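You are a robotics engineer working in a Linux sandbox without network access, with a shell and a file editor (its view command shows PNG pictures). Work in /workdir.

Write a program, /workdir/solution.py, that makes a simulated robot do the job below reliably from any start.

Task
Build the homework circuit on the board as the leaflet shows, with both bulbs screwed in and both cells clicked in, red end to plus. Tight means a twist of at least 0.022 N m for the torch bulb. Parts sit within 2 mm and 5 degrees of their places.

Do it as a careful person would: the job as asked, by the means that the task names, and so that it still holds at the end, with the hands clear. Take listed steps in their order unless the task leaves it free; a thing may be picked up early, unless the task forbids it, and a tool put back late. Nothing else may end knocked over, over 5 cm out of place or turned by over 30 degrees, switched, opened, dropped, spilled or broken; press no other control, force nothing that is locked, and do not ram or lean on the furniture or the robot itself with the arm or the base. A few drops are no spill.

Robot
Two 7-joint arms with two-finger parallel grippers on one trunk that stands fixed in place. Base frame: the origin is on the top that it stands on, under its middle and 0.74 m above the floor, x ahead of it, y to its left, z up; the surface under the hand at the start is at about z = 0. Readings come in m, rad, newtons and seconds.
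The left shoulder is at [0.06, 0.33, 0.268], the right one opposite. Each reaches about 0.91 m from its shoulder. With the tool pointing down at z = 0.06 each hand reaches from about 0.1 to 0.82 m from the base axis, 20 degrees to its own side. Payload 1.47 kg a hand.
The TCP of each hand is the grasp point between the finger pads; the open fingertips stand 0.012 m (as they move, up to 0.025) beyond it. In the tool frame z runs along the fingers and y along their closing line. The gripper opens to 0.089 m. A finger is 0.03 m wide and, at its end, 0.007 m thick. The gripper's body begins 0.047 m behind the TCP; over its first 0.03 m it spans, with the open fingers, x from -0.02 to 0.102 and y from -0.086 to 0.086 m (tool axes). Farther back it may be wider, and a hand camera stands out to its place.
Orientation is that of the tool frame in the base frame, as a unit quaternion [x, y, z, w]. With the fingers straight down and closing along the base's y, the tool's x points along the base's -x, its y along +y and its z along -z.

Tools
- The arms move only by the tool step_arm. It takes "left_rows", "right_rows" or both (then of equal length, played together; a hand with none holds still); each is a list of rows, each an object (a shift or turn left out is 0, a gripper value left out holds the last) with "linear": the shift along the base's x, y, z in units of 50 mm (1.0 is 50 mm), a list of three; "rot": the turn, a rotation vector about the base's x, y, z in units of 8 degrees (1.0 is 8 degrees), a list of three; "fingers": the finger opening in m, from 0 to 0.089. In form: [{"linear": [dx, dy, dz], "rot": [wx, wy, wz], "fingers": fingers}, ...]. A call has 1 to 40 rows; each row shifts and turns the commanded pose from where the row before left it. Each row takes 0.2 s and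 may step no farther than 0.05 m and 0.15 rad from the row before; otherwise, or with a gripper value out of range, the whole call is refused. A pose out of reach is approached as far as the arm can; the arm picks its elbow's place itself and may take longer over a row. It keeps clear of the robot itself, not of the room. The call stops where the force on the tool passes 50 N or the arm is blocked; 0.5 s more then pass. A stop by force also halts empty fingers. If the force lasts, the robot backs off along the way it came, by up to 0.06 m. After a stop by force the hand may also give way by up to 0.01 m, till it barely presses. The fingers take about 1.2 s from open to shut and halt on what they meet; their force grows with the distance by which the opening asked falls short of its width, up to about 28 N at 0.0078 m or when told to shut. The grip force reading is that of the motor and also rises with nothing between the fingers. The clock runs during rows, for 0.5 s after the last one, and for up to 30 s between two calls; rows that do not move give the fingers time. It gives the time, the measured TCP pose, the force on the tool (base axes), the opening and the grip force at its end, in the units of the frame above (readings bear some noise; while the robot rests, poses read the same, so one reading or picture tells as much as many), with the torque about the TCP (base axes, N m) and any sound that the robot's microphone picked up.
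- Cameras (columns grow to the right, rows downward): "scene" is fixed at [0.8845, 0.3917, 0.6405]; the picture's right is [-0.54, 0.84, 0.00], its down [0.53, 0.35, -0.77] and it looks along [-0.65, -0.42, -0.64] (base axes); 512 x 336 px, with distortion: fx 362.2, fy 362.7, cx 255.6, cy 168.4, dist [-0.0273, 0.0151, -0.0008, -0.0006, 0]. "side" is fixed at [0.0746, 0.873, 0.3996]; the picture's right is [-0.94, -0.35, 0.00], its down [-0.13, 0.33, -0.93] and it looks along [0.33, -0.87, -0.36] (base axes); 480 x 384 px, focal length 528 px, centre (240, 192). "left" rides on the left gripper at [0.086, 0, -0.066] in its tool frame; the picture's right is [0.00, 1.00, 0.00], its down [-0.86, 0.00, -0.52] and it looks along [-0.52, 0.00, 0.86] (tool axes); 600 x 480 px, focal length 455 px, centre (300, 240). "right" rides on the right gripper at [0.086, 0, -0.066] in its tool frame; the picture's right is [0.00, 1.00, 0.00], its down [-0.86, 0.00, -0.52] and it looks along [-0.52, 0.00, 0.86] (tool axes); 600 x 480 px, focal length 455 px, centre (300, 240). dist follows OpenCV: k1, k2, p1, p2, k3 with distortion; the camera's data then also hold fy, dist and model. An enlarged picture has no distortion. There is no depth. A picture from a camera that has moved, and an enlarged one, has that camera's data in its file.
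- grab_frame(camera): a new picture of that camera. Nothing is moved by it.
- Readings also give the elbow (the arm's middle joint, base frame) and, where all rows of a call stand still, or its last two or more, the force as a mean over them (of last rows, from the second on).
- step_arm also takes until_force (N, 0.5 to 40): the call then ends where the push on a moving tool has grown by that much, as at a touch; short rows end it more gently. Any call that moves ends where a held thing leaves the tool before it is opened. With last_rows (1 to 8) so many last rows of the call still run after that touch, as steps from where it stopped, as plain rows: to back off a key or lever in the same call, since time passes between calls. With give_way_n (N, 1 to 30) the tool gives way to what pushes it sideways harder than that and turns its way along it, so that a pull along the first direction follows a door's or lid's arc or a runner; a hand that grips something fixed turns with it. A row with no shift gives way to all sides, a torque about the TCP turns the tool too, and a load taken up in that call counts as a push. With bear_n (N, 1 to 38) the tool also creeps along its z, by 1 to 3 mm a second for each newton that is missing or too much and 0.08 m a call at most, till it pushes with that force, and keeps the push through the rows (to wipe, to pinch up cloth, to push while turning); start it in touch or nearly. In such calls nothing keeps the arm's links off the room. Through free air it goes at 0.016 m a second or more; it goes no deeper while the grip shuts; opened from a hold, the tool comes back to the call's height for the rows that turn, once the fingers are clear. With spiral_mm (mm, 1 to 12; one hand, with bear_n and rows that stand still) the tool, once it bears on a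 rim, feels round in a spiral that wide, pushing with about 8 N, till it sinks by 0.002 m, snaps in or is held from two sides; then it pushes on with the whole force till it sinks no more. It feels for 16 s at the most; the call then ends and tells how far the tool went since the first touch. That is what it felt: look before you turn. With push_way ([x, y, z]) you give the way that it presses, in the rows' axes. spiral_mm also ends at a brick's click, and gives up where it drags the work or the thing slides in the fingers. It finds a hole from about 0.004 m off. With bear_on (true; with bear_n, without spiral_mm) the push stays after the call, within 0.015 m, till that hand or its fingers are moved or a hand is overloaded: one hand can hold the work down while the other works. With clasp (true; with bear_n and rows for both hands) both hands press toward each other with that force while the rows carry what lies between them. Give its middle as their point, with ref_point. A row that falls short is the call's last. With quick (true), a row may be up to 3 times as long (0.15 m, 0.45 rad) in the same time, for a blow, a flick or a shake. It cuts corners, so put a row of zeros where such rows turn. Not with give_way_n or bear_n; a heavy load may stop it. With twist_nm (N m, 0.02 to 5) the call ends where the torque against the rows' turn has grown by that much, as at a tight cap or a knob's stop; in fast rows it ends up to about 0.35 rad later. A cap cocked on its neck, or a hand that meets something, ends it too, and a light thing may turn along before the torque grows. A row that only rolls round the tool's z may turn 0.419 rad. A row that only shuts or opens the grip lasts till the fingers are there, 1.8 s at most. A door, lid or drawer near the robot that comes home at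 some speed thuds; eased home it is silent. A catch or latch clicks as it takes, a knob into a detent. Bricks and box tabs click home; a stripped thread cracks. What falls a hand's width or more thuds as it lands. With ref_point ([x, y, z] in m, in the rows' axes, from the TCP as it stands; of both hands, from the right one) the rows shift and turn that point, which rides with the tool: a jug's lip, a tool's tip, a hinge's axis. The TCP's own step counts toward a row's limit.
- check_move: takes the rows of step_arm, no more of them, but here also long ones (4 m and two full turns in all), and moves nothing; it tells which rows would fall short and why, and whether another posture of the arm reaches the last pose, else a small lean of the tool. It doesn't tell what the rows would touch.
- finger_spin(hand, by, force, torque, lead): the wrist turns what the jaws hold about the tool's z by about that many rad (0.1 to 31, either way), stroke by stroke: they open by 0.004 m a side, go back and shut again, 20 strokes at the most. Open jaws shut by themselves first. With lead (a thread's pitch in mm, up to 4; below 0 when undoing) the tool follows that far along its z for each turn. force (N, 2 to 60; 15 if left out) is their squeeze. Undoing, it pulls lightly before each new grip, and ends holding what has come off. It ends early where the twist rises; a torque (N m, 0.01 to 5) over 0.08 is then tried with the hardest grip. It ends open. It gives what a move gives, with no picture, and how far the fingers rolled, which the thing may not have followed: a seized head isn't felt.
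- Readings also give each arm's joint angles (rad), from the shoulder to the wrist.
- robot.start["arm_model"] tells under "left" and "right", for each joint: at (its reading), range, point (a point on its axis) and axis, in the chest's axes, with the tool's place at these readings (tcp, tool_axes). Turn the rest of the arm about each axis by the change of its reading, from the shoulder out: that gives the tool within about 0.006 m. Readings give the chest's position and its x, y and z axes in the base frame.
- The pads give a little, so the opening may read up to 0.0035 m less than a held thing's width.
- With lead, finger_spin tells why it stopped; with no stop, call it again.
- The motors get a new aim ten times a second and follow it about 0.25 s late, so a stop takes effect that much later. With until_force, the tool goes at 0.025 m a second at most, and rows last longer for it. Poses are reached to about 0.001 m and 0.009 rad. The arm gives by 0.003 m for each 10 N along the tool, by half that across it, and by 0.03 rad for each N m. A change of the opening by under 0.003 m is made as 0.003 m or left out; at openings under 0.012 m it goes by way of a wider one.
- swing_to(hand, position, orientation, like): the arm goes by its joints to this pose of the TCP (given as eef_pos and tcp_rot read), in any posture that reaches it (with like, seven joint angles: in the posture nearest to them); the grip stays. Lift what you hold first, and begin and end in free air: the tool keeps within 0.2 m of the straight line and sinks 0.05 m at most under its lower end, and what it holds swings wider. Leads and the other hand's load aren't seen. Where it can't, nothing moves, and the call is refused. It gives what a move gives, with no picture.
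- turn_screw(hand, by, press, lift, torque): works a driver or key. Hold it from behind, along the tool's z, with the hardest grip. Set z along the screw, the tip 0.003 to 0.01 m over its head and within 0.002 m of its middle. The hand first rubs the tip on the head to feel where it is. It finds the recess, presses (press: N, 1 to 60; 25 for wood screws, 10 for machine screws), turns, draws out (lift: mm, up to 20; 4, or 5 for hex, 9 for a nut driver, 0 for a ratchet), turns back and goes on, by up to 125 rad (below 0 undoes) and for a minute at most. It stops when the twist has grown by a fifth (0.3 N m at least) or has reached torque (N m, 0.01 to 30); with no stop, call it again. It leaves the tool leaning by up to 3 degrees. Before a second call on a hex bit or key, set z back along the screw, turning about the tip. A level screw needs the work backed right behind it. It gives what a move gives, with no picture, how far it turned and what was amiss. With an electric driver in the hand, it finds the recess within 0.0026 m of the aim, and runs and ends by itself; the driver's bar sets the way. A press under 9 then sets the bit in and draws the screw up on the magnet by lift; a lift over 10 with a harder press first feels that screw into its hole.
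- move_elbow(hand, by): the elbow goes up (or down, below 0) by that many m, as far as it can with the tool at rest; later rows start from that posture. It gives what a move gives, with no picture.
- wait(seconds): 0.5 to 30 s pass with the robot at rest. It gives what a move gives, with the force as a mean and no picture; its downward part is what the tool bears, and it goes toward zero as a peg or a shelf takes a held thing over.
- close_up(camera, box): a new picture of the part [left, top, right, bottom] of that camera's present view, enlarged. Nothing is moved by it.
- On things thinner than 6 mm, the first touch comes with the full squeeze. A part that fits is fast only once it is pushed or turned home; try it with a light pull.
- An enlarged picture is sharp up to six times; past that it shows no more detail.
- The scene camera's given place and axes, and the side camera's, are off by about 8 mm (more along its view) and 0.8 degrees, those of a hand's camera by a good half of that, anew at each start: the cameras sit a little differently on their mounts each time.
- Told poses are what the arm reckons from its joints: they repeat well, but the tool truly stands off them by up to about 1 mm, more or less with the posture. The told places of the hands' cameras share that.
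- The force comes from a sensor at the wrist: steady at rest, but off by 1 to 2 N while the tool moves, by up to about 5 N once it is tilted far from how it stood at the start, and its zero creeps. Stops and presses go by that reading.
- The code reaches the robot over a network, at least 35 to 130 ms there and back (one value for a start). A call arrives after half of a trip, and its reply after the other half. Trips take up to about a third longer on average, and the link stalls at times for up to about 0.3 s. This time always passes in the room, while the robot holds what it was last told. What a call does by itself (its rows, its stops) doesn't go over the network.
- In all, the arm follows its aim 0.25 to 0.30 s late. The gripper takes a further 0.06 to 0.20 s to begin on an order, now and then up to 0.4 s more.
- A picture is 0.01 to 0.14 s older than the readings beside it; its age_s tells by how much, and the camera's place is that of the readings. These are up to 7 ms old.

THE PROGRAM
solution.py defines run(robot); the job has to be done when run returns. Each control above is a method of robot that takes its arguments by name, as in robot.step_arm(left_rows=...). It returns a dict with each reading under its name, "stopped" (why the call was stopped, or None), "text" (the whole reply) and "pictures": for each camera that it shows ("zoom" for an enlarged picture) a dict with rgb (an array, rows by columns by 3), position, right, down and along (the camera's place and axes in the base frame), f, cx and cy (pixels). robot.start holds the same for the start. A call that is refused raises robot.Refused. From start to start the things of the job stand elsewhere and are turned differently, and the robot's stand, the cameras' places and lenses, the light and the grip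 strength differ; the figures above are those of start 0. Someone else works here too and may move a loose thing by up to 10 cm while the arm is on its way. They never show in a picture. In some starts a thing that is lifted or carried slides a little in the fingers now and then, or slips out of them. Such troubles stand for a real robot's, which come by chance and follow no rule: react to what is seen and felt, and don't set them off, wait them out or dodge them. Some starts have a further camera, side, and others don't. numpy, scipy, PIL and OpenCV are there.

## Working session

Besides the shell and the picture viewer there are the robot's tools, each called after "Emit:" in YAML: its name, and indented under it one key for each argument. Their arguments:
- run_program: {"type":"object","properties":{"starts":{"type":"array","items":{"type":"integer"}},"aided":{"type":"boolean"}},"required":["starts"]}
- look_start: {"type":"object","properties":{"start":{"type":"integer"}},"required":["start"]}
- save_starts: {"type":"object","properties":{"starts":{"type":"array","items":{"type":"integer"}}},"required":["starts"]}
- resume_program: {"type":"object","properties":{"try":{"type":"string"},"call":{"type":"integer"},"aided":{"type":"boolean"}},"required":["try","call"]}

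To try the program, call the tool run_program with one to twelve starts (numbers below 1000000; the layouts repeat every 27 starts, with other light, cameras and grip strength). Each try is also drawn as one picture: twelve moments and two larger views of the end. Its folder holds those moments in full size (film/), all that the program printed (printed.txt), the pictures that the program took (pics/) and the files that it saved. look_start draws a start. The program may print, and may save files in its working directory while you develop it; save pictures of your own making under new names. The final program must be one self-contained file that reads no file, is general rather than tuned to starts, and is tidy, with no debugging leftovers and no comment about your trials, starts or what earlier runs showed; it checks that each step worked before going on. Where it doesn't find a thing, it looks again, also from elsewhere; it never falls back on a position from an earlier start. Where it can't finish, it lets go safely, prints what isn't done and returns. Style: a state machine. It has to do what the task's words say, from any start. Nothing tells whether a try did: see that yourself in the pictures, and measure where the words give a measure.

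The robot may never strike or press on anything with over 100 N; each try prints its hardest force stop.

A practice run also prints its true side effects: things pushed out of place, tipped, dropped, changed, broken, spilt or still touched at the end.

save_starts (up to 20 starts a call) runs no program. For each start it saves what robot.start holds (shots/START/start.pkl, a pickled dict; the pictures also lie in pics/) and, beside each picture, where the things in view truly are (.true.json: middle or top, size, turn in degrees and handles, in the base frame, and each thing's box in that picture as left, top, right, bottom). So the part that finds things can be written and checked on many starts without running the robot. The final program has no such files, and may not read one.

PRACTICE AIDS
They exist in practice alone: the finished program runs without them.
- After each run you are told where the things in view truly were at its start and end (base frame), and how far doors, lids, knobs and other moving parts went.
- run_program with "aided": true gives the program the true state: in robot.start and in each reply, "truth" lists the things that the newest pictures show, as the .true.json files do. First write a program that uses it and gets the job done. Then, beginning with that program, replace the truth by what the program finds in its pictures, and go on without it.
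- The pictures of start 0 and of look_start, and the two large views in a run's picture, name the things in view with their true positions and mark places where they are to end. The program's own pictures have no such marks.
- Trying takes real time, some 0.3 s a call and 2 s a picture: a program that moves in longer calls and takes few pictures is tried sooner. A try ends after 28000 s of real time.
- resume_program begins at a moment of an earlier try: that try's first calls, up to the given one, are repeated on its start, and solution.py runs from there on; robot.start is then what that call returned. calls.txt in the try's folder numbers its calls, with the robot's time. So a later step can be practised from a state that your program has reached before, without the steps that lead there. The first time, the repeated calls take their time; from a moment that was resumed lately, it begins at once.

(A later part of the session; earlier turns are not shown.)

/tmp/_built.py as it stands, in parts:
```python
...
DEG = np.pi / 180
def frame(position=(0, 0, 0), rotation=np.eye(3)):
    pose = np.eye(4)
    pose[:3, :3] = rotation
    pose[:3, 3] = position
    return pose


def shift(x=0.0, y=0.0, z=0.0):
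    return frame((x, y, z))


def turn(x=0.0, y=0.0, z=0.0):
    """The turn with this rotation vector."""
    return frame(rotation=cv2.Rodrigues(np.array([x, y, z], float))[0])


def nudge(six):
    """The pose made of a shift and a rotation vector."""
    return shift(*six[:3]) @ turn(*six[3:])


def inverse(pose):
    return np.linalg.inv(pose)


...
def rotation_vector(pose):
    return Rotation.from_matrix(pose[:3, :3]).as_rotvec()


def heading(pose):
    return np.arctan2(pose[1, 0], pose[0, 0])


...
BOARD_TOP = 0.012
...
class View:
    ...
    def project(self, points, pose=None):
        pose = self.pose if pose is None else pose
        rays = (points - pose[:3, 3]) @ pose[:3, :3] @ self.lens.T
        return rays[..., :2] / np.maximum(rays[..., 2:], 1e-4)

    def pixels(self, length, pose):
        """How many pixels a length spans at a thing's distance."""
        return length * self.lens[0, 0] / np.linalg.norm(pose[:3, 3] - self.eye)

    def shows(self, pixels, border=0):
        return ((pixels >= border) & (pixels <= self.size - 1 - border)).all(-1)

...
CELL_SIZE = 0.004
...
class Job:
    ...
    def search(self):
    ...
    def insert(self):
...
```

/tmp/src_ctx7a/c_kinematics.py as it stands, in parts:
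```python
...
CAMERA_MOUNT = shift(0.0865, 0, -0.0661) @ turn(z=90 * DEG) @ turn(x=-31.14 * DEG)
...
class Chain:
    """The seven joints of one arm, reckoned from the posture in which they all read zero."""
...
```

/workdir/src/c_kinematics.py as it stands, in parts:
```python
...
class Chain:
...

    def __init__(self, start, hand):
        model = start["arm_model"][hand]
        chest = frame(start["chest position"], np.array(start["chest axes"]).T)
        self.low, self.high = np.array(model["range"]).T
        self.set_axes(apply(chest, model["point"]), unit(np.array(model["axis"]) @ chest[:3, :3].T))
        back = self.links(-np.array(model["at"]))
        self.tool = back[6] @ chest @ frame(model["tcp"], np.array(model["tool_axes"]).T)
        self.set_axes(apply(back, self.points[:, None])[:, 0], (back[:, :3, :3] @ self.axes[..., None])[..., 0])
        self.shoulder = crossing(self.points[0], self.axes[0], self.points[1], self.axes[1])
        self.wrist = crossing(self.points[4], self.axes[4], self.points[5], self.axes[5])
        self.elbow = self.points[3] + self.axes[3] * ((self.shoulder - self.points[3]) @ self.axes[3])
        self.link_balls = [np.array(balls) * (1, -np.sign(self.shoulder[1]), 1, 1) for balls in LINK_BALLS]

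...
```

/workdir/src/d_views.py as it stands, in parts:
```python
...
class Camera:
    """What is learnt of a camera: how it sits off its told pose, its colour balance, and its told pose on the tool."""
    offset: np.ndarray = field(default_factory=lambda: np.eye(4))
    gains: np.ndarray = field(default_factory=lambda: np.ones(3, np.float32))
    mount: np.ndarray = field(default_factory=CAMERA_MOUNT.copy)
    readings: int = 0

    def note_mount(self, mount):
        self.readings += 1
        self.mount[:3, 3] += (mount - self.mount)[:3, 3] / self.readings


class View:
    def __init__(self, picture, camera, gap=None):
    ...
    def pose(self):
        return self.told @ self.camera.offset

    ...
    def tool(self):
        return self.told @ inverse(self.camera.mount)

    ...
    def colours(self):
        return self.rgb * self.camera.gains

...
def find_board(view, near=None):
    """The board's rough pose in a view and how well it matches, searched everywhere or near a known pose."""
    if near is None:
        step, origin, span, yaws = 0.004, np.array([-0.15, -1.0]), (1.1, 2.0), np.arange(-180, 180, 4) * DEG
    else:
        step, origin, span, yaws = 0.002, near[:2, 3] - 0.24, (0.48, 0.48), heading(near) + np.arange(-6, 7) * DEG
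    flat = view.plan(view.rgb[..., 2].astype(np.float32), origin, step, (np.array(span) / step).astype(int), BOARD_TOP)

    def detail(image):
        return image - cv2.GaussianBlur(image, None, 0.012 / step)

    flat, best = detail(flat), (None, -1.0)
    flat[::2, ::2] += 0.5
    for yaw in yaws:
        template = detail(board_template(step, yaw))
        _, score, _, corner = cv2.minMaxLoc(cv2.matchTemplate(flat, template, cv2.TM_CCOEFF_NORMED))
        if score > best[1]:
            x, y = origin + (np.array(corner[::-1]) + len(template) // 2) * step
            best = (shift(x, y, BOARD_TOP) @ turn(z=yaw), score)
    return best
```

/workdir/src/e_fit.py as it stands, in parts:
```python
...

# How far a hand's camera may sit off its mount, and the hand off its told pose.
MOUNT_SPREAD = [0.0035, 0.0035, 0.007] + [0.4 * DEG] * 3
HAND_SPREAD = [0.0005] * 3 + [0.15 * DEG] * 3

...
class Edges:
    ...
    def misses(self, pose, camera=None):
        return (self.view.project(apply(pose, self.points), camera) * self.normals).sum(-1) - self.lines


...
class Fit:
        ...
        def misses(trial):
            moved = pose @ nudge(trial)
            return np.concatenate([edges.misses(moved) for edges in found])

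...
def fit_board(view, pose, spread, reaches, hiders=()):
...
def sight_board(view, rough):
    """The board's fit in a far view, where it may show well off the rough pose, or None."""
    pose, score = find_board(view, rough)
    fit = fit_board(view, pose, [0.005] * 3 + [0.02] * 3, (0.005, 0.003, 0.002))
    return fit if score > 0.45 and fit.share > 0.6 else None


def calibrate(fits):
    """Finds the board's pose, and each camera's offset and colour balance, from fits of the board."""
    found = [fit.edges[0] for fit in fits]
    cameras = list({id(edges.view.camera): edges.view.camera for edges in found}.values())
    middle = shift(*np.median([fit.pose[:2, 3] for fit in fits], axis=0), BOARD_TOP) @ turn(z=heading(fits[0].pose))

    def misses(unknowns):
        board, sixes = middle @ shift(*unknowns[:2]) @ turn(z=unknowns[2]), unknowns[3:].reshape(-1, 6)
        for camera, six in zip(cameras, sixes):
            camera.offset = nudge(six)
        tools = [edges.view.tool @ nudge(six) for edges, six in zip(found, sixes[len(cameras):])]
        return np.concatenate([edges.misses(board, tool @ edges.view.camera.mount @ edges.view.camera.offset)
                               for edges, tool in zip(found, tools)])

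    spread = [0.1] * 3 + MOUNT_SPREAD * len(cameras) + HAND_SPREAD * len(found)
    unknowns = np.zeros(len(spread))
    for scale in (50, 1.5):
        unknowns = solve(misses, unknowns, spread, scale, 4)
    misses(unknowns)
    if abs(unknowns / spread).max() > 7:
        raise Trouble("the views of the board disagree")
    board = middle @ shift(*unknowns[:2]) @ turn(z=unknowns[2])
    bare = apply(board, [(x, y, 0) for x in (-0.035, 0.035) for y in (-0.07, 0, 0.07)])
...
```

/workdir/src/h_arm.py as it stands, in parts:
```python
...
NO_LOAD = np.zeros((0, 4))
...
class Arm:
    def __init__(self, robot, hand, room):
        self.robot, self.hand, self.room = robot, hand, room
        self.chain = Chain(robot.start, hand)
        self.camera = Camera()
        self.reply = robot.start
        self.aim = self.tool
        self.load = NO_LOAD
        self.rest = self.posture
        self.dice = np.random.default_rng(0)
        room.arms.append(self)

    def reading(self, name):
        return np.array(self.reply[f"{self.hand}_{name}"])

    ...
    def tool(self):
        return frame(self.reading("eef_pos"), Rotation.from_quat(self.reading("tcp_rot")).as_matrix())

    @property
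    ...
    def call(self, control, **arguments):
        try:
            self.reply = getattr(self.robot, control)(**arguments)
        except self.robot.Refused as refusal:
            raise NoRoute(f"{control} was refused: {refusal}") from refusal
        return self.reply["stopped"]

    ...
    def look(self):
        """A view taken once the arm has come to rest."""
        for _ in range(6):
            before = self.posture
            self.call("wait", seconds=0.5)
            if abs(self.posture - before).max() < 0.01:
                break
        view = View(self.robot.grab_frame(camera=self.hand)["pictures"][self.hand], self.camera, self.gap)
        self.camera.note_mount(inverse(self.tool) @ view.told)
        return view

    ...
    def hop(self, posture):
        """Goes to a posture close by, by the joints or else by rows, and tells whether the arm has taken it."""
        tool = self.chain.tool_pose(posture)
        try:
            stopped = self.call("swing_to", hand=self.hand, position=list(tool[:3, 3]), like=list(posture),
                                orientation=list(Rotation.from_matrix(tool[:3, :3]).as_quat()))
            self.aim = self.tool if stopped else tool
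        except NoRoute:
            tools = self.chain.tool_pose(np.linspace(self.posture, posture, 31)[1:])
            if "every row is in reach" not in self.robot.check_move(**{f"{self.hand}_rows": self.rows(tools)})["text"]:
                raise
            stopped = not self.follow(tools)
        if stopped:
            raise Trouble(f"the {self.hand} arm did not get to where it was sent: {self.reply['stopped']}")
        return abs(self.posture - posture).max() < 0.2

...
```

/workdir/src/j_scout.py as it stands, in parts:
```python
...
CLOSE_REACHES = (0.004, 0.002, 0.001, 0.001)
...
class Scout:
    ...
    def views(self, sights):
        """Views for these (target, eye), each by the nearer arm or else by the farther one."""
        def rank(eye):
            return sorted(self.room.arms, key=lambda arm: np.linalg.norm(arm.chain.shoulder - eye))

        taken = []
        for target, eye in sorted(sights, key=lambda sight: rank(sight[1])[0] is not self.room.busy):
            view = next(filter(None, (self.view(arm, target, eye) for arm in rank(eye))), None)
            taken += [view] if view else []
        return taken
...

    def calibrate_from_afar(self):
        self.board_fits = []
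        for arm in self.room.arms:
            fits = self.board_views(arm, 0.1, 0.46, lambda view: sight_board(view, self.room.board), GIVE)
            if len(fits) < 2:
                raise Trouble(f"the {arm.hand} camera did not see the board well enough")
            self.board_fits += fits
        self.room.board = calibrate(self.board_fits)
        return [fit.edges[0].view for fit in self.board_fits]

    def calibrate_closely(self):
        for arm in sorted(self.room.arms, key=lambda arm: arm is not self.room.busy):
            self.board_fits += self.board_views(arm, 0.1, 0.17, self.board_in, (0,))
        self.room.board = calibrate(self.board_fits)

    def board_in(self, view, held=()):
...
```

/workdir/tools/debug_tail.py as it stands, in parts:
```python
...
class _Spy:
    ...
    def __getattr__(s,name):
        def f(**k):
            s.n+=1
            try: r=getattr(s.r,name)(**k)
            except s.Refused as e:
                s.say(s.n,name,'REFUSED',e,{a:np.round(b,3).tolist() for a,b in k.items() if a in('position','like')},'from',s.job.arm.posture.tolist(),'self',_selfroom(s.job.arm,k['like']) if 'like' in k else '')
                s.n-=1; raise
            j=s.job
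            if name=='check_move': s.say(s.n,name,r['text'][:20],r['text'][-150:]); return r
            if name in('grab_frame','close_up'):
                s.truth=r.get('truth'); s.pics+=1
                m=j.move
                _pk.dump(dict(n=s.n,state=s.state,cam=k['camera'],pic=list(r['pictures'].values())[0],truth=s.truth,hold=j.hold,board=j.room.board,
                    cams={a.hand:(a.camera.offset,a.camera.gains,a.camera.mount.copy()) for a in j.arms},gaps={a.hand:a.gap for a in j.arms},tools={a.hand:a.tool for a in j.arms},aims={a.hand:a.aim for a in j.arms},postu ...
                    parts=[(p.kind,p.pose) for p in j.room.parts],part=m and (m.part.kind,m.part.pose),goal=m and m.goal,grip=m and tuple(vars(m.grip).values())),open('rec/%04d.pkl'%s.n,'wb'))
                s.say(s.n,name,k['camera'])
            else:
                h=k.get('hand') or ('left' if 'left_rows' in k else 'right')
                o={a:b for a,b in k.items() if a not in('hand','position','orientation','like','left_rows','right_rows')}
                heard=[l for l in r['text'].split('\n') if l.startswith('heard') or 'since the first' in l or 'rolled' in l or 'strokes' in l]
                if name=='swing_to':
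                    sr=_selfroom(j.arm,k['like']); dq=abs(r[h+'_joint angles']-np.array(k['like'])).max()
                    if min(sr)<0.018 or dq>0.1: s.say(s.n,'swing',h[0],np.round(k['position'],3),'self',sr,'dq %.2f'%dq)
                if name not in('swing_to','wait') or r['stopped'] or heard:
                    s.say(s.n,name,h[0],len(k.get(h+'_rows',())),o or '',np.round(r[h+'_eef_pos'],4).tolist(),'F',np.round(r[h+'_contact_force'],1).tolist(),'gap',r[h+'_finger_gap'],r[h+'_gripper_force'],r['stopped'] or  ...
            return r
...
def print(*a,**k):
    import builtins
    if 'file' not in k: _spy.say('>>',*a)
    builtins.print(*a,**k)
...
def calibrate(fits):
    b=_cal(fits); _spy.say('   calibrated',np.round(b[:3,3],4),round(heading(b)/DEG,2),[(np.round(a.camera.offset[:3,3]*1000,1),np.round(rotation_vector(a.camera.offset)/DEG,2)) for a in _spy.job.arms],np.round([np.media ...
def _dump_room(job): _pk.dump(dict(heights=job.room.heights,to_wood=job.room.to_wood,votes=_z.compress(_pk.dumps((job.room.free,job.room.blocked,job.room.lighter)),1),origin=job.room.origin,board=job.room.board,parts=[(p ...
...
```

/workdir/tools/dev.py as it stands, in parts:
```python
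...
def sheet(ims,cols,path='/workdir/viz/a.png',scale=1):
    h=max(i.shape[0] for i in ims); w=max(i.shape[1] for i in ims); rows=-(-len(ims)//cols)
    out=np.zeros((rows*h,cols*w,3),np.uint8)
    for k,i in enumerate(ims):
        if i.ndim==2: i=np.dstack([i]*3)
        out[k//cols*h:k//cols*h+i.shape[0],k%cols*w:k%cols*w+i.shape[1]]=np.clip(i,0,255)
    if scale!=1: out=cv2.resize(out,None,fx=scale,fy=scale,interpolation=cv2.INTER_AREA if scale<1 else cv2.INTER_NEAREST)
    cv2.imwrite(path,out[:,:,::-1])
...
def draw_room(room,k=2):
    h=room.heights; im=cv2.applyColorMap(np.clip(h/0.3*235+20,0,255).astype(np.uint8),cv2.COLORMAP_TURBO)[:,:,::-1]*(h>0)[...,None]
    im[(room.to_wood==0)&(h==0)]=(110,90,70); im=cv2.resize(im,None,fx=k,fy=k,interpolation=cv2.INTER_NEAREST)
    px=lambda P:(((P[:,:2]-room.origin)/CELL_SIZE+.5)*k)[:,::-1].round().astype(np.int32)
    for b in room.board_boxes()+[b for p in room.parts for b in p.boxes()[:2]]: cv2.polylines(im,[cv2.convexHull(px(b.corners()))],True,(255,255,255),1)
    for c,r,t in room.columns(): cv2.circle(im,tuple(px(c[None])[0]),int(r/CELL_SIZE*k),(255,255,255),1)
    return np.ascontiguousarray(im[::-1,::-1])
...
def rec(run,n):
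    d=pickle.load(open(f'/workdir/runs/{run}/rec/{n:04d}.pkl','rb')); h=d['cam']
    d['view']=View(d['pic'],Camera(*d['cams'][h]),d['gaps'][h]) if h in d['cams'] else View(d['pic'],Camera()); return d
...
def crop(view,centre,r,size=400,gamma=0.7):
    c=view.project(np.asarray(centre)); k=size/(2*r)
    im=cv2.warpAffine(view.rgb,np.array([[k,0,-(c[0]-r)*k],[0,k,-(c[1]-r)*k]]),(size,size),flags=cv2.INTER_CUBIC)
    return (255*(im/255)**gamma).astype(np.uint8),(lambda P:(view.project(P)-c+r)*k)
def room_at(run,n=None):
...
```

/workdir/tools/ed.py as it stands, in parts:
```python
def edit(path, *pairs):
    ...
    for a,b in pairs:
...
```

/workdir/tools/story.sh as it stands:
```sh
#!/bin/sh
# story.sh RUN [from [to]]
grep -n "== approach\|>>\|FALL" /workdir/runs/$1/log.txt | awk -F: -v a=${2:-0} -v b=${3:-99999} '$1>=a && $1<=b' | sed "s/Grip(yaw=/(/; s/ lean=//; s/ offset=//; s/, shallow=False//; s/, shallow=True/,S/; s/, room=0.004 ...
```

```bash
cd /workdir; cat > /tmp/d.py <<'E'
import re,glob,numpy as np
np.set_printoptions(precision=1,suppress=True)
for f in sorted(glob.glob('runs/02[578]_*/log.txt')):
    st=''; h=''; D={'left':[],'right':[]}
    for l in open(f):
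        if l.startswith('=='): st=l.split()[1]
        m=re.match(r'\d+ grab_frame (\w+)',l)
        if m: h=m[1]
        m=re.match(r'\s+board share ([\d.]+) n \d+ moved \[([^\]]*)\]',l)
        if m and st=='align' and float(m[1])>.6: D[h].append(list(map(float,m[2].split())))
    print(f[5:-8],*[(h[0],len(v),np.median(v,0).round(1).tolist(),np.abs(v).max(0).round(1).tolist()) for h,v in D.items() if v])
E
python /tmp/d.py
```

```text
025_start43 ('l', 1, [-0.3, 0.8, -0.4], [0.3, 0.8, 0.4])
025_start44 ('l', 6, [-0.4, -0.8, -0.6], [0.9, 1.0, 1.2]) ('r', 10, [0.2, 0.4, 0.2], [0.4, 1.0, 0.4])
025_start45 ('l', 14, [-0.7, 0.0, -0.4], [1.7, 0.9, 0.9]) ('r', 12, [-0.1, -0.5, 0.2], [0.3, 1.0, 0.4])
025_start46 ('l', 4, [0.0, -0.5, 0.0], [0.2, 0.6, 0.1]) ('r', 2, [-0.2, 0.4, 0.0], [0.3, 0.4, 0.2])
025_start47 ('l', 2, [-0.6, -0.4, 0.0], [0.6, 0.5, 0.2])
025_start48
025_start49 ('l', 10, [-2.2, 2.2, -0.4], [2.9, 2.7, 1.3]) ('r', 16, [0.1, -0.0, 0.0], [0.7, 0.7, 0.4])
025_start50 ('l', 14, [-0.6, 0.2, -0.1], [1.0, 0.7, 0.3]) ('r', 12, [0.4, -0.2, 0.2], [0.8, 0.5, 0.4])
025_start51 ('l', 2, [-0.9, 0.0, -1.4], [1.1, 0.1, 1.4])
025_start52 ('l', 14, [0.2, 0.6, -0.1], [1.0, 1.1, 0.5]) ('r', 12, [0.2, -0.2, 0.2], [0.7, 0.8, 0.6])
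025_start53 ('l', 14, [0.3, 0.6, 0.4], [0.8, 1.0, 0.6]) ('r', 12, [-0.4, -0.6, -0.2], [0.9, 0.9, 0.4])
025_start54 ('l', 18, [0.4, 0.8, 0.2], [1.7, 1.3, 0.5]) ('r', 8, [-0.4, 0.1, -0.0], [1.0, 0.3, 0.4])
027_start43 ('l', 16, [-0.1, 0.6, -0.2], [0.7, 0.9, 0.4]) ('r', 10, [0.0, -0.3, 0.0], [0.2, 0.4, 0.2])
027_start44 ('l', 14, [-0.5, -0.3, -0.4], [0.7, 0.5, 0.8]) ('r', 12, [0.4, 0.6, 0.0], [0.9, 1.0, 0.9])
027_start46 ('l', 12, [0.1, -0.4, 0.0], [0.2, 0.5, 0.2]) ('r', 14, [-0.0, 0.4, 0.0], [1.0, 0.6, 0.4])
027_start47 ('l', 10, [-0.1, -0.4, 0.0], [0.5, 0.9, 0.4]) ('r', 14, [0.1, 0.4, -0.2], [0.4, 0.6, 0.4])
027_start48 ('l', 22, [0.0, 0.0, 0.0], [0.6, 0.4, 0.6]) ('r', 4, [0.8, 0.2, 0.2], [0.9, 0.6, 0.4])
027_start51 ('l', 14, [1.4, -1.0, 0.2], [1.6, 1.6, 0.7]) ('r', 12, [-0.8, 0.6, -0.4], [1.3, 1.0, 0.6])
028_start55 ('l', 22, [-0.0, -0.2, 0.0], [0.6, 0.6, 0.5]) ('r', 2, [-1.4, 0.3, 0.1], [1.4, 0.4, 0.1])
028_start56 ('l', 12, [-0.3, -0.0, -0.1], [0.6, 0.5, 0.3]) ('r', 12, [0.5, 0.0, -0.0], [0.7, 0.4, 0.3])
028_start57 ('l', 8, [1.2, 1.1, 0.1], [1.4, 1.6, 0.4]) ('r', 36, [-1.6, -1.6, 0.0], [2.3, 2.4, 0.7])
028_start58 ('l', 14, [-0.0, -0.2, 0.0], [0.5, 0.9, 0.4]) ('r', 12, [0.0, 0.2, -0.0], [0.6, 0.5, 0.3])
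028_start59 ('l', 16, [0.7, -0.2, -0.2], [1.3, 0.6, 0.7]) ('r', 10, [-0.9, 0.2, -0.0], [1.2, 0.5, 0.3])
028_start60 ('l', 16, [-0.8, -0.1, 0.0], [1.1, 0.5, 0.4]) ('r', 10, [0.6, 0.0, 0.3], [0.8, 0.3, 0.5])
028_start64 ('l', 16, [-0.6, -0.8, -0.2], [0.9, 1.1, 0.4])
028_start68 ('l', 24, [0.0, 0.2, 0.0], [0.6, 0.5, 0.4])
028_start69 ('l', 10, [-0.2, -0.4, -0.1], [0.4, 0.5, 0.3]) ('r', 16, [0.2, 0.3, -0.0], [0.6, 0.9, 0.5])
028_start74 ('l', 12, [-0.4, 0.2, -0.2], [1.2, 0.9, 0.4]) ('r', 10, [0.7, -0.2, 0.0], [1.3, 0.6, 0.2])
```

```bash
cd /workdir; cat > /tmp/e.py <<'E'
import sys; sys.path.insert(0,'tools')
from ed import *
edit('d_views.py',
('''    """What is learnt of a camera: how it sits off its told pose, its colour balance, and its told pose on the tool."""
    offset: np.ndarray = field(default_factory=lambda: np.eye(4))
    gains: np.ndarray = field(default_factory=lambda: np.ones(3, np.float32))
    mount: np.ndarray = field(default_factory=CAMERA_MOUNT.copy)
    readings: int = 0
''','''    """What is learnt about a camera.

    The mount is its told pose on the tool and the offset is how it sits off that pose. The drift is how far its arm
    stands off all told poses, and the gains balance its colours.
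    """
    offset: np.ndarray = field(default_factory=np.eye(4).copy)
    gains: np.ndarray = field(default_factory=np.ones(3, np.float32).copy)
    mount: np.ndarray = field(default_factory=CAMERA_MOUNT.copy)
    drift: np.ndarray = field(default_factory=np.eye(4).copy)
    readings: int = 0
'''),
("return self.told @ self.camera.offset","return self.camera.drift @ self.told @ self.camera.offset"),
("return self.told @ inverse(self.camera.mount)","return self.camera.drift @ self.told @ inverse(self.camera.mount)"),
('''    if near is None:
        step, origin''','''    level = BOARD_TOP if near is None else near[2, 3]
    if near is None:
        step, origin'''),
("(np.array(span) / step).astype(int), BOARD_TOP)","(np.array(span) / step).astype(int), level)"),
("best = (shift(x, y, BOARD_TOP) @ turn(z=yaw), score)","best = (shift(x, y, level) @ turn(z=yaw), score)"))
edit('e_fit.py',
('''# How far a hand's camera may sit off its mount, and the hand off its told pose.
''','''# How far a hand's camera may sit off its mount, an arm off all its told poses, and the hand off a single one.
'''),
("HAND_SPREAD = [","DRIFT_SPREAD = [0.0015] * 2\nHAND_SPREAD = ["),
('''    pose, score = find_board(view, rough)
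''','''    pose, score = max((find_board(view, shift(z=lift) @ rough) for lift in (-0.014, 0, 0.014)), key=lambda item: item[1])
'''),
("return fit if score > 0.45 and fit.share > 0.6 else None","return fit if score > 0.4 and fit.share > 0.7 else None"),
("each camera's offset and colour balance","each camera's offset, drift and colour balance"),
('''        board, sixes = middle @ shift(*unknowns[:2]) @ turn(z=unknowns[2]), unknowns[3:].reshape(-1, 6)
        for camera, six in zip(cameras, sixes):
            camera.offset = nudge(six)
        tools = [edges.view.tool @ nudge(six) for edges, six in zip(found, sixes[len(cameras):])]
''','''        place, mounts, hands = np.split(unknowns, [3, 3 + 8 * len(cameras)])
        board = middle @ shift(*place[:2]) @ turn(z=place[2])
        for camera, eight in zip(cameras, mounts.reshape(-1, 8)):
            camera.offset, camera.drift = nudge(eight[:6]), shift(*eight[6:])
        tools = [edges.view.tool @ nudge(six) for edges, six in zip(found, hands.reshape(-1, 6))]
'''),
("[0.1] * 3 + MOUNT_SPREAD * len(cameras)","[0.1] * 3 + (MOUNT_SPREAD + DRIFT_SPREAD) * len(cameras)"))
edit('c_kinematics.py',
('''    def __init__(self, start, hand):
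        model = start["arm_model"][hand]
        chest = frame(''','''    def __init__(self, start, hand, drift):
        model = start["arm_model"][hand]
        chest = drift @ frame('''))
edit('h_arm.py',
('''        self.chain = Chain(robot.start, hand)
        self.camera = Camera()
        self.reply = robot.start
        self.aim = self.tool
        self.load = NO_LOAD
''','''        self.camera, self.reply, self.load = Camera(), robot.start, NO_LOAD
        self.chain = self.aim = None
        self.allow_for_drift()
'''),
('''    def reading(self, name):''','''    def allow_for_drift(self):
        self.chain = Chain(self.robot.start, self.hand, self.camera.drift)
        self.aim = self.tool

    def reading(self, name):'''),
('''        return frame(self.reading("eef_pos"), Rotation.from_quat(self.reading("tcp_rot")).as_matrix())
''','''        told = frame(self.reading("eef_pos"), Rotation.from_quat(self.reading("tcp_rot")).as_matrix())
        return self.camera.drift @ told
'''),
("self.camera.note_mount(inverse(self.tool) @ view.told)","self.camera.note_mount(inverse(self.tool) @ self.camera.drift @ view.told)"),
('''        try:
            stopped = self.call("swing_to", hand=self.hand, position=list(tool[:3, 3]), like=list(posture),
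                                orientation=list(Rotation.from_matrix(tool[:3, :3]).as_quat()))
''','''        told = inverse(self.camera.drift) @ tool
        try:
            stopped = self.call("swing_to", hand=self.hand, position=list(told[:3, 3]), like=list(posture),
                                orientation=list(Rotation.from_matrix(told[:3, :3]).as_quat()))
'''))
edit('j_scout.py',
('''        def rank(eye):
            return sorted(self.room.arms, key=lambda arm: np.linalg.norm(arm.chain.shoulder - eye))

        taken = []
        for target, eye in sorted(sights, key=lambda sight: rank(sight[1])[0] is not self.room.busy):
            view = next(filter(None, (self.view(arm, target, eye) for arm in rank(eye))), None)
''','''        def rank(target):
            return sorted(self.room.arms, key=lambda arm: np.linalg.norm(arm.chain.shoulder - target))

        taken = []
        for target, eye in sorted(sights, key=lambda sight: rank(sight[0])[0] is not self.room.busy):
            view = next(filter(None, (self.view(arm, target, eye) for arm in rank(target))), None)
'''),
('''    def calibrate_from_afar(self):''','''    def recalibrate(self):
        self.room.board = calibrate(self.board_fits)
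        for arm in self.room.arms:
            arm.allow_for_drift()

    def calibrate_from_afar(self):'''),
('''            self.board_fits += fits
        self.room.board = calibrate(self.board_fits)
''','''            self.board_fits += fits
        self.recalibrate()
'''),
('''self.board_in, (0,))
        self.room.board = calibrate(self.board_fits)
''','''self.board_in, (0,))
        self.recalibrate()
'''))
E
python /tmp/e.py
sed -i 's/(a.camera.offset,a.camera.gains,a.camera.mount.copy())/(a.camera.offset,a.camera.gains,a.camera.mount.copy(),a.camera.drift)/; s/a.camera.offset,a.camera.gains=d\["cams"\]\[a.hand\]\[:2\]; a.camera.mount=.*$/a.camera=Camera(*d["cams"][a.hand],readings=20*(len(d["cams"][a.hand])>2)); a.allow_for_drift()/; s|np.round(rotation_vector(a.camera.offset)/DEG,2))|np.round(rotation_vector(a.camera.offset)/DEG,2),np.round(a.camera.drift[:2,3]*1000,1))|' tools/debug_tail.py; grep -n "cams\|drift" tools/debug_tail.py | cut -c1-330
cat > /tmp/c.py <<'E'
import sys; sys.path.insert(0,'tools')
from dev import *
for run,far,near in (('028_start57',(113,117,121,130,133,137),(220,225,230,241,244,248)),):
  cams={'left':Camera(),'right':Camera()}
  R={n:rec(run,n) for n in far+near}; rough=R[far[0]]['board']; F=[]
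  for n in far+near:
    r=R[n]; v=View(r['pic'],cams[r['cam']],r['gaps'][r['cam']]); cams[r['cam']].note_mount(inverse(r['tools'][r['cam']])@v.told)
    t=time.time()
    if n in far: F.append(sight_board(v,rough)); print(n,[round(find_board(v,shift(z=l)@rough)[1],2) for l in (-.014,0,.014)],F[-1].share,time.time()-t)
    else:
        F.append(fit_board(v,b,[0.002]*3+[0.005]*3,CLOSE_REACHES)); print(n,F[-1].share,(inverse(b)@F[-1].pose)[:3,3]*1000)
    if n in (far[-1],near[-1]):
        b=calibrate(F)
        print(b[:3,3]*1000,round(heading(b)/DEG,2),[(np.round(c.offset[:3,3]*1000,1),np.round(rotation_vector(c.offset)/DEG,2),np.round(c.drift[:2,3]*1000,1)) for c in cams.values()],np.round([np.median(abs(f.edges[0].misses(b))) for f in F],1))
E
python /tmp/c.py
```

```text
24:                    cams={a.hand:(a.camera.offset,a.camera.gains,a.camera.mount.copy(),a.camera.drift) for a in j.arms},gaps={a.hand:a.gap for a in j.arms},tools={a.hand:a.tool for a in j.arms},aims={a.hand:a.aim for a in j.arms},postures={a.hand:a.posture for a in j.arms},
74:    b=_cal(fits); _spy.say('   calibrated',np.round(b[:3,3],4),round(heading(b)/DEG,2),[(np.round(a.camera.offset[:3,3]*1000,1),np.round(rotation_vector(a.camera.offset)/DEG,2),np.round(a.camera.drift[:2,3]*1000,1)) for a in _spy.job.arms],np.round([np.median(abs(f.edges[0].misses(b))) for f in fits],1)); return b
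92:            a.rest=q; a.reply=robot.start if a.hand+'_eef_pos' in robot.start else robot.wait(seconds=0.5); a.aim=a.tool; a.camera=Camera(*d["cams"][a.hand],readings=20*(len(d["cams"][a.hand])>2)); a.allow_for_drift()
113 [0.65, 0.77, 0.46] 1.0 0.3581228256225586
117 [0.64, 0.77, 0.47] 1.0 0.361804723739624
121 [0.67, 0.74, 0.45] 1.0 0.34671616554260254
130 [0.71, 0.42, 0.27] 1.0 0.3239288330078125
133 [0.74, 0.45, 0.26] 1.0 0.30571413040161133
137 [0.72, 0.42, 0.25] 1.0 0.2894783020019531
[314.416 -79.792  12.   ] 0.14 [(array([-2.4,  4.5, -1.8]), array([-0.08, -0.2 , -0.27]), array([-0.5, -1.4])), (array([ -0.7,   0.7, -18.1]), array([ 0.19, -0.41,  0.37]), array([0.5, 1.4]))] [0.3 0.5 0.3 0.8 0.8 0.9]
220 0.964824120603015 [0.143 0.385 0.037]
225 0.9565217391304348 [-0.102  0.2    0.029]
230 0.9693877551020408 [ 0.291 -0.207  0.062]
241 0.9597989949748744 [-0.494 -0.297 -0.031]
244 0.9575471698113207 [-1.592  0.826 -0.006]
248 0.968421052631579 [-2.223 -0.565 -0.209]
[313.934 -79.614  12.   ] 0.06 [(array([-2.1,  4.6, -1.7]), array([-0.06, -0.21, -0.22]), array([-1. , -1.1])), (array([ -1.1,   1.4, -18. ]), array([ 0.21, -0.4 ,  0.53]), array([1. , 1.1]))] [0.3 0.6 0.5 0.9 1.6 1.4 0.4 0.4 0.3 0.6 1.1 1.3]
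```

```bash
cd /workdir; for r in 55 56 68 74; do echo "--- $r"; tools/story.sh 028_start$r | cut -c1-170 | tail -32; done
```

```text
--- 55
421:link l (180,0,0.0) slot cost 0.8 [0.367 0.632 0.008] 
433:FALL link [0.349 0.548 0.078]
455:link l (0,0,0.0) slot cost 0.8 [0.341 0.667 0.008] 
490:link l (180,-15,0.0) slot cost 1.7 [0.286 0.69 0.008] 
526:link l (0,0,0.0) slot cost 1.6 [0.287 0.635 0.008] 
538:FALL link [0.341 0.44 0.079]
560:link l (90,0,-0.004,S,n) TABLE cost 3.9 [0.339 0.465 0.028] 
595:link l (0,0,0.0) slot cost 1.7 [0.316 0.609 0.008] 
632:link l (180,0,0.0) slot cost 2.1 [0.146 0.574 0.008] 
667:cell l (0,0,0.0) slot cost 2.0 [0.325 0.021 0.007] 
681:FALL cell [0.322 0.129 0.033]
704:cell l (0,0,0.0) slot cost 2.0 [0.32 0.132 0.007] 
714:>> the fingers did not get hold of the cell
732:cell l (180,0,0.0) slot cost 1.2 [0.294 0.055 0.007] 
776:cell l (180,0,0.0) slot cost 4.1 [0.252 0.215 0.007] 
819:bulb l (180,60,0.0) slot cost 3.5 [0.09 0.131 0.007] 
832:FALL bulb [0.32 0.34 0.101]
885:bulb r (180,0,0.0) TABLE cost 0.7 [0.234 0.114 0.007] 
905:bulb l (180,55,0.0) slot cost 2.6 [0.28 0.24 0.007] 
948:>> there is no way yet to fill the bulb at (-0.070, 0.000) on the board
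956:>> there is no way yet to fill the bulb at (-0.070, 0.000) on the board
962:>> there is no way yet to fill the bulb at (-0.070, 0.000) on the board
999:>> there is no way yet to fill the bulb at (-0.070, 0.000) on the board
1005:>> there is no way yet to fill the bulb at (-0.070, 0.000) on the board
1022:>> there is no way yet to fill the bulb at (-0.070, 0.000) on the board
1028:>> there is no way yet to fill the bulb at (-0.070, 0.000) on the board
1063:>> there is no way yet to fill the bulb at (-0.070, 0.000) on the board
1069:>> there is no way yet to fill the bulb at (-0.070, 0.000) on the board
1106:>> there is no way yet to fill the bulb at (-0.070, 0.000) on the board
1111:>> giving up after too many setbacks in a row
1113:>> not done: the bulb at (-0.070, 0.000) on the board
1114:>> real 4117 s, 1793 calls, 378 pictures
--- 56
235:holder l (0,0,0.0) slot cost 0.5 [ 0.241 -0.173 0.008] 
270:link r (180,0,0.0) slot cost 0.4 [0.146 0.031 0.008] 
282:FALL link [0.21 0.078 0.073]
307:link l (0,0,0.0) slot cost 0.6 [0.453 0.194 0.008] 
343:link r (180,-15,0.0) slot cost 1.4 [0.209 0.213 0.008] 
380:link r (0,-15,0.0) slot cost 1.8 [0.11 0.207 0.008] 
392:FALL link [0.19 0.161 0.058]
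415:link r (0,0,0.0) slot cost 0.4 [0.188 0.16 0.008] 
450:link l (180,-30,0.0) slot cost 3.9 [0.016 0.222 0.008] 
486:link l (270,36,0.007,n) TABLE cost 2.9 [0.16 0.116 0.008] 
500:FALL link [0.162 0.074 0.067]
524:link l (270,-24,-0.007,n) TABLE cost 2.3 [ 0.156 -0.001 0.009] 
557:link r (0,0,0.0) slot cost 0.5 [0.17 0.064 0.008] 
596:cell l (0,0,0.0) slot cost 1.0 [ 0.308 -0.188 0.007] 
640:cell l (0,0,0.0) slot cost 1.1 [ 0.173 -0.142 0.007] 
684:bulb l (180,50,0.0) slot cost 2.3 [0.459 0.081 0.007] 
696:FALL bulb [0.348 0.058 0.075]
721:bulb l (180,0,0.0) TABLE cost 0.7 [ 0.301 -0.249 0.007] 
741:bulb r (180,50,0.0) slot cost 2.5 [ 0.3 -0.161 0.007] 
785:>> there is no way yet to fill the bulb at (-0.070, 0.000) on the board
793:>> there is no way yet to fill the bulb at (-0.070, 0.000) on the board
799:>> there is no way yet to fill the bulb at (-0.070, 0.000) on the board
839:>> there is no way yet to fill the bulb at (-0.070, 0.000) on the board
845:>> there is no way yet to fill the bulb at (-0.070, 0.000) on the board
863:>> there is no way yet to fill the bulb at (-0.070, 0.000) on the board
869:>> there is no way yet to fill the bulb at (-0.070, 0.000) on the board
887:>> there is no way yet to fill the bulb at (-0.070, 0.000) on the board
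893:>> there is no way yet to fill the bulb at (-0.070, 0.000) on the board
910:>> there is no way yet to fill the bulb at (-0.070, 0.000) on the board
915:>> giving up after too many setbacks in a row
917:>> not done: the bulb at (-0.070, 0.000) on the board
918:>> real 2824 s, 1306 calls, 221 pictures
--- 68
240:link l (180,0,0.0) slot cost 0.5 [0.249 0.769 0.008] 
275:link l (0,0,0.0) slot cost 0.6 [0.19 0.723 0.008] 
311:link l (180,-15,0.0) slot cost 2.5 [0.141 0.541 0.008] 
346:link l (270,0,0.011) TABLE cost 1.4 [0.434 0.585 0.008] 
367:link l (180,0,0.0) slot cost 0.7 [0.36 0.7 0.008] 
380:FALL link [0.36 0.442 0.078]
402:link l (90,36,-0.007,n) TABLE cost 3.1 [0.36 0.445 0.021] 
422:link l (90,36,0.007,n) TABLE cost 2.5 [0.3 0.34 0.009] 
455:link l (180,-15,0.0) slot cost 2.2 [0.154 0.53 0.008] 
490:cell l (180,0,0.0) slot cost 1.4 [0.283 0.121 0.007] 
534:cell l (0,-30,0.0) TABLE cost 3.9 [0.186 0.337 0.007] 
546:>> grasp: the cell did not come up with the hand: stopped in row 6 (l hand): the held thing left the tool
563:cell l (0,-30,0.0) TABLE cost 3.9 [0.186 0.338 0.007] 
576:FALL cell [0.16 0.581 0.062]
598:cell l (0,0,0.0) slot cost 2.0 [0.161 0.58 0.007] 
655:bulb l (180,55,0.0) slot cost 5.5 [0.168 0.454 0.007] 
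667:FALL bulb [0.303 0.532 0.11 ]
689:bulb l (0,30,0.0) TABLE cost 4.0 [0.439 0.406 0.007] 
709:bulb l (180,50,0.0) slot cost 2.1 [0.34 0.7 0.007] 
751:>> there is no way yet to fill the bulb at (-0.070, 0.000) on the board
759:>> there is no way yet to fill the bulb at (-0.070, 0.000) on the board
765:>> there is no way yet to fill the bulb at (-0.070, 0.000) on the board
782:>> there is no way yet to fill the bulb at (-0.070, 0.000) on the board
788:>> there is no way yet to fill the bulb at (-0.070, 0.000) on the board
805:>> there is no way yet to fill the bulb at (-0.070, 0.000) on the board
811:>> there is no way yet to fill the bulb at (-0.070, 0.000) on the board
828:>> there is no way yet to fill the bulb at (-0.070, 0.000) on the board
834:>> there is no way yet to fill the bulb at (-0.070, 0.000) on the board
851:>> there is no way yet to fill the bulb at (-0.070, 0.000) on the board
856:>> giving up after too many setbacks in a row
858:>> not done: the bulb at (-0.070, 0.000) on the board
859:>> real 2324 s, 1001 calls, 197 pictures
--- 74
756:bulb r (0,0,0.0) TABLE cost 1.1 [ 0.174 -0.024 0.007] 
777:bulb r (180,50,0.0) slot cost 2.4 [0.16 0.039 0.007] 
819:>> there is no way yet to fill the bulb at (-0.070, 0.000) on the board
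826:bulb r (345,-12,-0.007,n) TABLE cost 7.1 [ 0.44 -0.308 0.007] 
831:>> approach: there is no room for the fingers at the bulb
834:bulb r (330,-24,0.0,n) TABLE cost 9.3 [ 0.44 -0.308 0.007] 
843:>> the fingers did not get hold of the bulb
862:bulb l (330,-24,0.0,n) TABLE cost 12.7 [ 0.44 -0.308 0.007] 
871:>> the fingers did not get hold of the bulb
890:bulb l (330,-24,0.0,n) TABLE cost 16.8 [ 0.44 -0.308 0.007] 
899:>> the fingers did not get hold of the bulb
938:bulb l (330,-24,0.0,n) TABLE cost 20.8 [ 0.44 -0.308 0.007] 
946:>> the fingers did not get hold of the bulb
962:bulb l (330,-24,0.0,n) TABLE cost 24.8 [ 0.44 -0.308 0.007] 
971:>> the fingers did not get hold of the bulb
987:bulb l (330,-24,0.0,n) TABLE cost 28.8 [ 0.44 -0.308 0.007] 
996:>> the fingers did not get hold of the bulb
1012:bulb l (330,-24,0.0,n) TABLE cost 32.8 [ 0.44 -0.308 0.007] 
1021:>> the fingers did not get hold of the bulb
1038:bulb l (330,-24,0.0,n) TABLE cost 36.8 [ 0.44 -0.308 0.007] 
1046:>> the fingers did not get hold of the bulb
1063:bulb l (330,-24,0.0,n) TABLE cost 40.7 [ 0.44 -0.308 0.007] 
1071:>> the fingers did not get hold of the bulb
1088:bulb r (345,-12,-0.007,n) TABLE cost 16.1 [ 0.44 -0.308 0.007] 
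1093:>> approach: there is no room for the fingers at the bulb
1096:bulb l (330,-24,0.0,n) TABLE cost 44.7 [ 0.44 -0.308 0.007] 
1105:>> the fingers did not get hold of the bulb
1126:bulb l (330,-24,0.0,n) TABLE cost 48.8 [ 0.44 -0.308 0.007] 
1135:>> the fingers did not get hold of the bulb
1154:>> giving up after too many setbacks in a row
1156:>> not done: the bulb at (-0.070, 0.000) on the board
1157:>> real 3705 s, 1701 calls, 271 pictures
```

```bash
cd /workdir; cat > /tmp/v.py <<'E'
import sys; sys.path.insert(0,'tools')
from dev import *
ims=[]
for run in ('028_start55','028_start56','028_start68','028_start74'):
    fs=sorted(glob.glob(f'runs/{run}/rec/0*.pkl'))
    room=room_at(run); b=[p for p in room.parts if p.kind=='bulb']; 
    last=rec(run,int(fs[-1][-8:-4]))
    tb=[x for x in last['truth'] if 'torch' in x['name'] and x['centre'][2]<0.04]
    print(run,[(p.pose[:3,3],p.pose[:3,0]) for p in b],tb, 'board',room.board[:3,3])
    c=np.array(tb[0]['centre']) if tb else b[-1].pose[:3,3]
    R=[rec(run,int(f[-8:-4])) for f in fs[-40:]]
    R=[r for r in R if r['view'].shows(r['view'].project(c),40)]
    R.sort(key=lambda r:np.linalg.norm(r['view'].eye-c)); 
    pick=[]
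    for r in R:
        if all(np.linalg.norm(r['view'].eye-q['view'].eye)>0.08 for q in pick): pick.append(r)
    for r in pick[:3]:
        im,pr=crop(r['view'],c,r['view'].pixels(0.06,shift(*c)),330)
        ims.append(im)
sheet(ims,3)
E
python /tmp/v.py
```

```text
028_start55 [(array([0.316, 0.42 , 0.048]), array([ 0., -0., -1.])), (array([0.284, 0.328, 0.02 ]), array([ 0.113, -0.973, -0.203]))] [{'name': 'torch bulb', 'centre': [0.086, 0.135, 0.007], 'size': [0.015, 0.015, 0.029], 'yaw': -134.0, 'tilt': 93, 'foot_top_z': [-0.002, 0.017]}, {'name': 'torch bulb', 'centre': [0.228, 0.117, 0.007], 'size': [0.015, 0.015, 0.029], 'yaw': -109.0, 'tilt': 93, 'foot_top_z': [-0.002, 0.017]}] board [0.316 0.42  0.012]
028_start56 [(array([0.315, 0.019, 0.048]), array([ 0., -0., -1.])), (array([0.332, 0.101, 0.021]), array([-0.024,  0.755,  0.655]))] [{'name': 'torch bulb', 'centre': [0.332, 0.107, 0.026], 'size': [0.015, 0.015, 0.029], 'yaw': 162.0, 'tilt': 131, 'foot_top_z': [0.008, 0.043]}] board [0.315 0.019 0.012]
028_start68 [(array([0.315, 0.52 , 0.048]), array([ 0., -0., -1.])), (array([0.282, 0.51 , 0.02 ]), array([ 0.959, -0.2  , -0.201]))] [{'name': 'torch bulb', 'centre': [0.288, 0.509, 0.019], 'size': [0.015, 0.015, 0.029], 'yaw': -36.0, 'tilt': 79, 'foot_top_z': [0.008, 0.03]}] board [0.315 0.52  0.012]
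028_start74 [(array([0.315, 0.019, 0.048]), array([ 0., -0., -1.])), (array([ 0.44 , -0.308,  0.007]), array([ 0.681, -0.73 ,  0.052]))] [{'name': 'torch bulb', 'centre': [0.179, -0.02, 0.007], 'size': [0.015, 0.015, 0.029], 'yaw': 138.0, 'tilt': 93, 'foot_top_z': [-0.002, 0.017]}, {'name': 'torch bulb', 'centre': [0.443, -0.311, 0.007], 'size': [0.015, 0.015, 0.029], 'yaw': -157.0, 'tilt': 93, 'foot_top_z': [-0.002, 0.017]}] board [0.315 0.019 0.012]
```

View /workdir/viz/a.png

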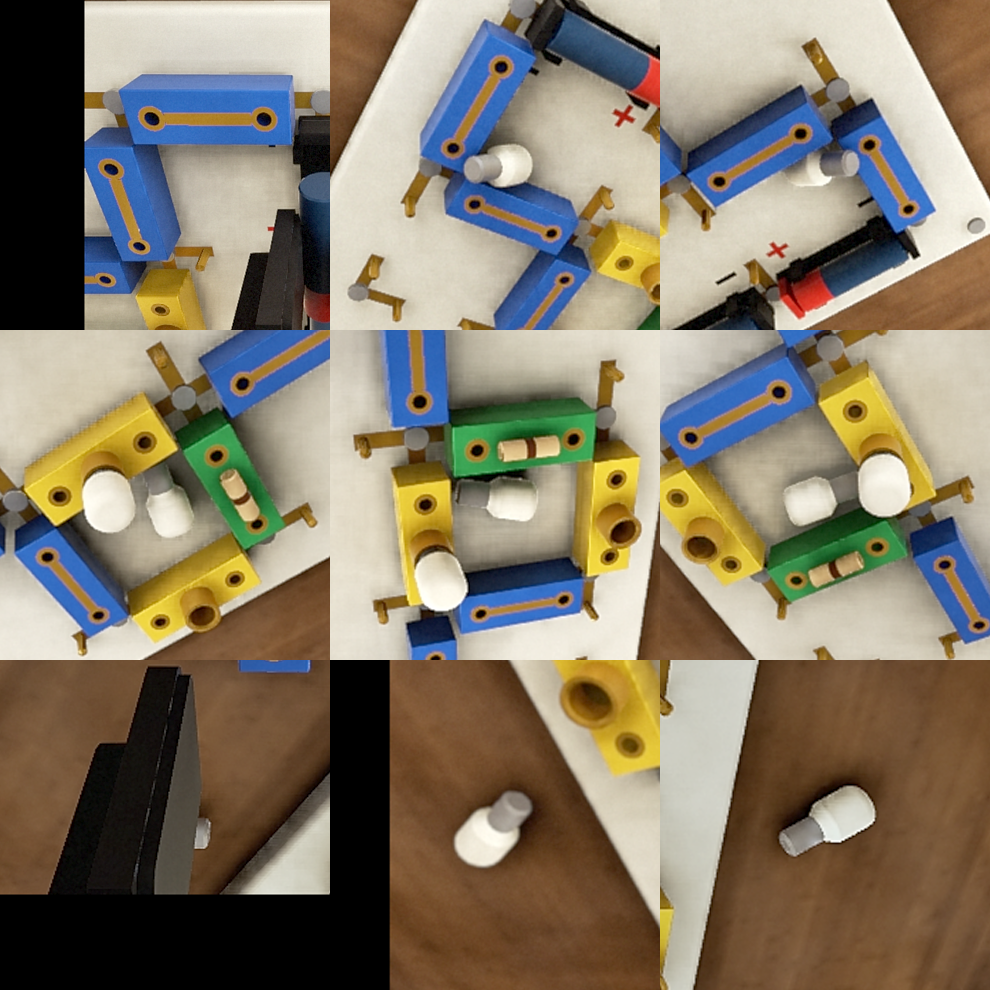

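```bash
cd /workdir; cat > /tmp/s.py <<'E'
import re,glob
for f in sorted(glob.glob('runs/0[12]*/log.txt')):
    n=0; out=[]; st=''; kind=''; forced=False
    for l in open(f):
        if l.startswith('=='):
            st=l.split()[1]
            if st=='approach': kind=l.split()[3]
            if st=='grasp': n+=1
        if 'left the tool' in l and not l.startswith('>>'):
            m=re.search(r'\[([^\]]*)\]',l); out.append('%d:%s/%s z%s'%(n,kind,st,m[1].split(',')[-1][:6]))
    if out or n>10: print(f[5:-8],'grasps',n,*out)
E
python /tmp/s.py
```

```text
014_start0 grasps 9 9:cell/finish z 0.094
015_start0 grasps 15
015_start4 grasps 14
017_start10 grasps 14
017_start11 grasps 17
017_start12 grasps 15
017_start3 grasps 17 5:link/carry z 0.097
017_start4 grasps 23 15:bulb/grasp z 0.042 15:bulb/grasp z 0.042
017_start5 grasps 13
017_start6 grasps 16 7:link/carry z 0.092
017_start7 grasps 16
017_start8 grasps 16 10:link/carry z 0.111
017_start9 grasps 20
023_start29 grasps 16
023_start31 grasps 17 7:link/carry z 0.107
023_start32 grasps 18
023_start37 grasps 29 11:cell/lay_down z 0.039 17:bulb/grasp z 0.034
023_start40 grasps 15
023_start41 grasps 11
023_start42 grasps 4 2:resistor/carry z 0.097
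025_start43 grasps 13 1:switch/align z 0.083
025_start44 grasps 24 1:switch/grasp z 0.085 9:link/carry z 0.095
025_start45 grasps 16
025_start46 grasps 5 2:resistor/carry z 0.123
025_start47 grasps 14 2:resistor/carry z 0.087
025_start49 grasps 17
025_start50 grasps 14
025_start52 grasps 19
025_start53 grasps 15
025_start54 grasps 16
026_start33 grasps 22
026_start35 grasps 14
026_start38 grasps 9 5:link/carry z 0.091
026_start39 grasps 16
027_start43 grasps 15
027_start44 grasps 14
027_start46 grasps 15
027_start47 grasps 13
027_start48 grasps 17
027_start51 grasps 18
028_start55 grasps 22
028_start56 grasps 20
028_start57 grasps 22 16:link/carry z 0.089 19:link/grasp z 0.071
028_start58 grasps 25 6:link/carry z 0.096
028_start59 grasps 23
028_start60 grasps 29 2:resistor/carry z 0.097 18:link/carry z 0.097 23:cell/grasp z 0.076
028_start64 grasps 4 4:switch/carry z 0.068
028_start68 grasps 20 15:cell/grasp z 0.081
028_start69 grasps 22 12:link/carry z 0.091 19:bulb/grasp z 0.042 20:bulb/grasp z 0.101
028_start74 grasps 30
```

```bash
cd /workdir; cat > /tmp/v.py <<'E'
import sys; sys.path.insert(0,'tools')
from dev import *
ims=[]
for run,c in (('028_start74',(0.443,-0.311,0.007)),('028_start55',(0.284,0.322,0.02))):
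    c=np.array(c)
    fs=sorted(glob.glob(f'runs/{run}/rec/0*.pkl'))
    R=[rec(run,int(f[-8:-4])) for f in fs[-70:]]
    R=[r for r in R if r['view'].shows(r['view'].project(c),40)]
    R.sort(key=lambda r:np.linalg.norm(r['view'].eye-c)); 
    pick=[]
    for r in R:
        if all(np.linalg.norm(r['view'].eye-q['view'].eye)>0.08 for q in pick): pick.append(r)
    for r in pick[:3]:
        im,pr=crop(r['view'],c,r['view'].pixels(0.08,shift(*c)),360)
        ims.append(im)
room=room_at('028_start74'); im=draw_room(room,6); p=((np.array([0.443,-0.311])-room.origin)/CELL_SIZE*6).astype(int); r,c=im.shape[0]-p[0],im.shape[1]-p[1]
ims.append(im[r-180:r+180,c-180:c+180])
sheet(ims,4)
E
python /tmp/v.py; sed -n 834,843p runs/028_start74/log.txt | cut -c1-200
```

```text
== approach t=2671 bulb right Grip(yaw=330, lean=-24, offset=0.0, shallow=False, room=0.0028) TABLE cost 9.3 [ 0.44  -0.308  0.007] -> [ 0.48  -0.161  0.007]
1084 step_arm r 1  [0.4366, -0.3002, 0.0836] F [-0.5, 0.1, 0.0] gap 0.0288 0.2 
1085 step_arm r 2  [0.4366, -0.3002, 0.0836] F [-0.5, 0.1, 0.1] gap 0.0288 0.0 
1086 swing r [ 0.442 -0.305  0.085] self [0.183, 0.204] dq 0.21
1088 grab_frame right
   part bulb hits 40/41 sure 0.98 moved [-0.  -0.1  0. ] [ 0.  -0.  -0.2] err [-3.   3.1  0.2] yaw -47.5/-157.0
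== grasp t=2680
1089 step_arm r 2  [0.4415, -0.3049, 0.0854] F [-0.1, -0.1, 0.0] gap 0.0288 0.1 
1090 step_arm r 15 {'until_force': 4.0} [0.4412, -0.3051, 0.0439] F [-0.4, 0.6, 0.7] gap 0.0288 0.6 stopped in row 13 (right hand): the force on the tool changed by as much as was asked; the commanded
>> the fingers did not get hold of the bulb
```

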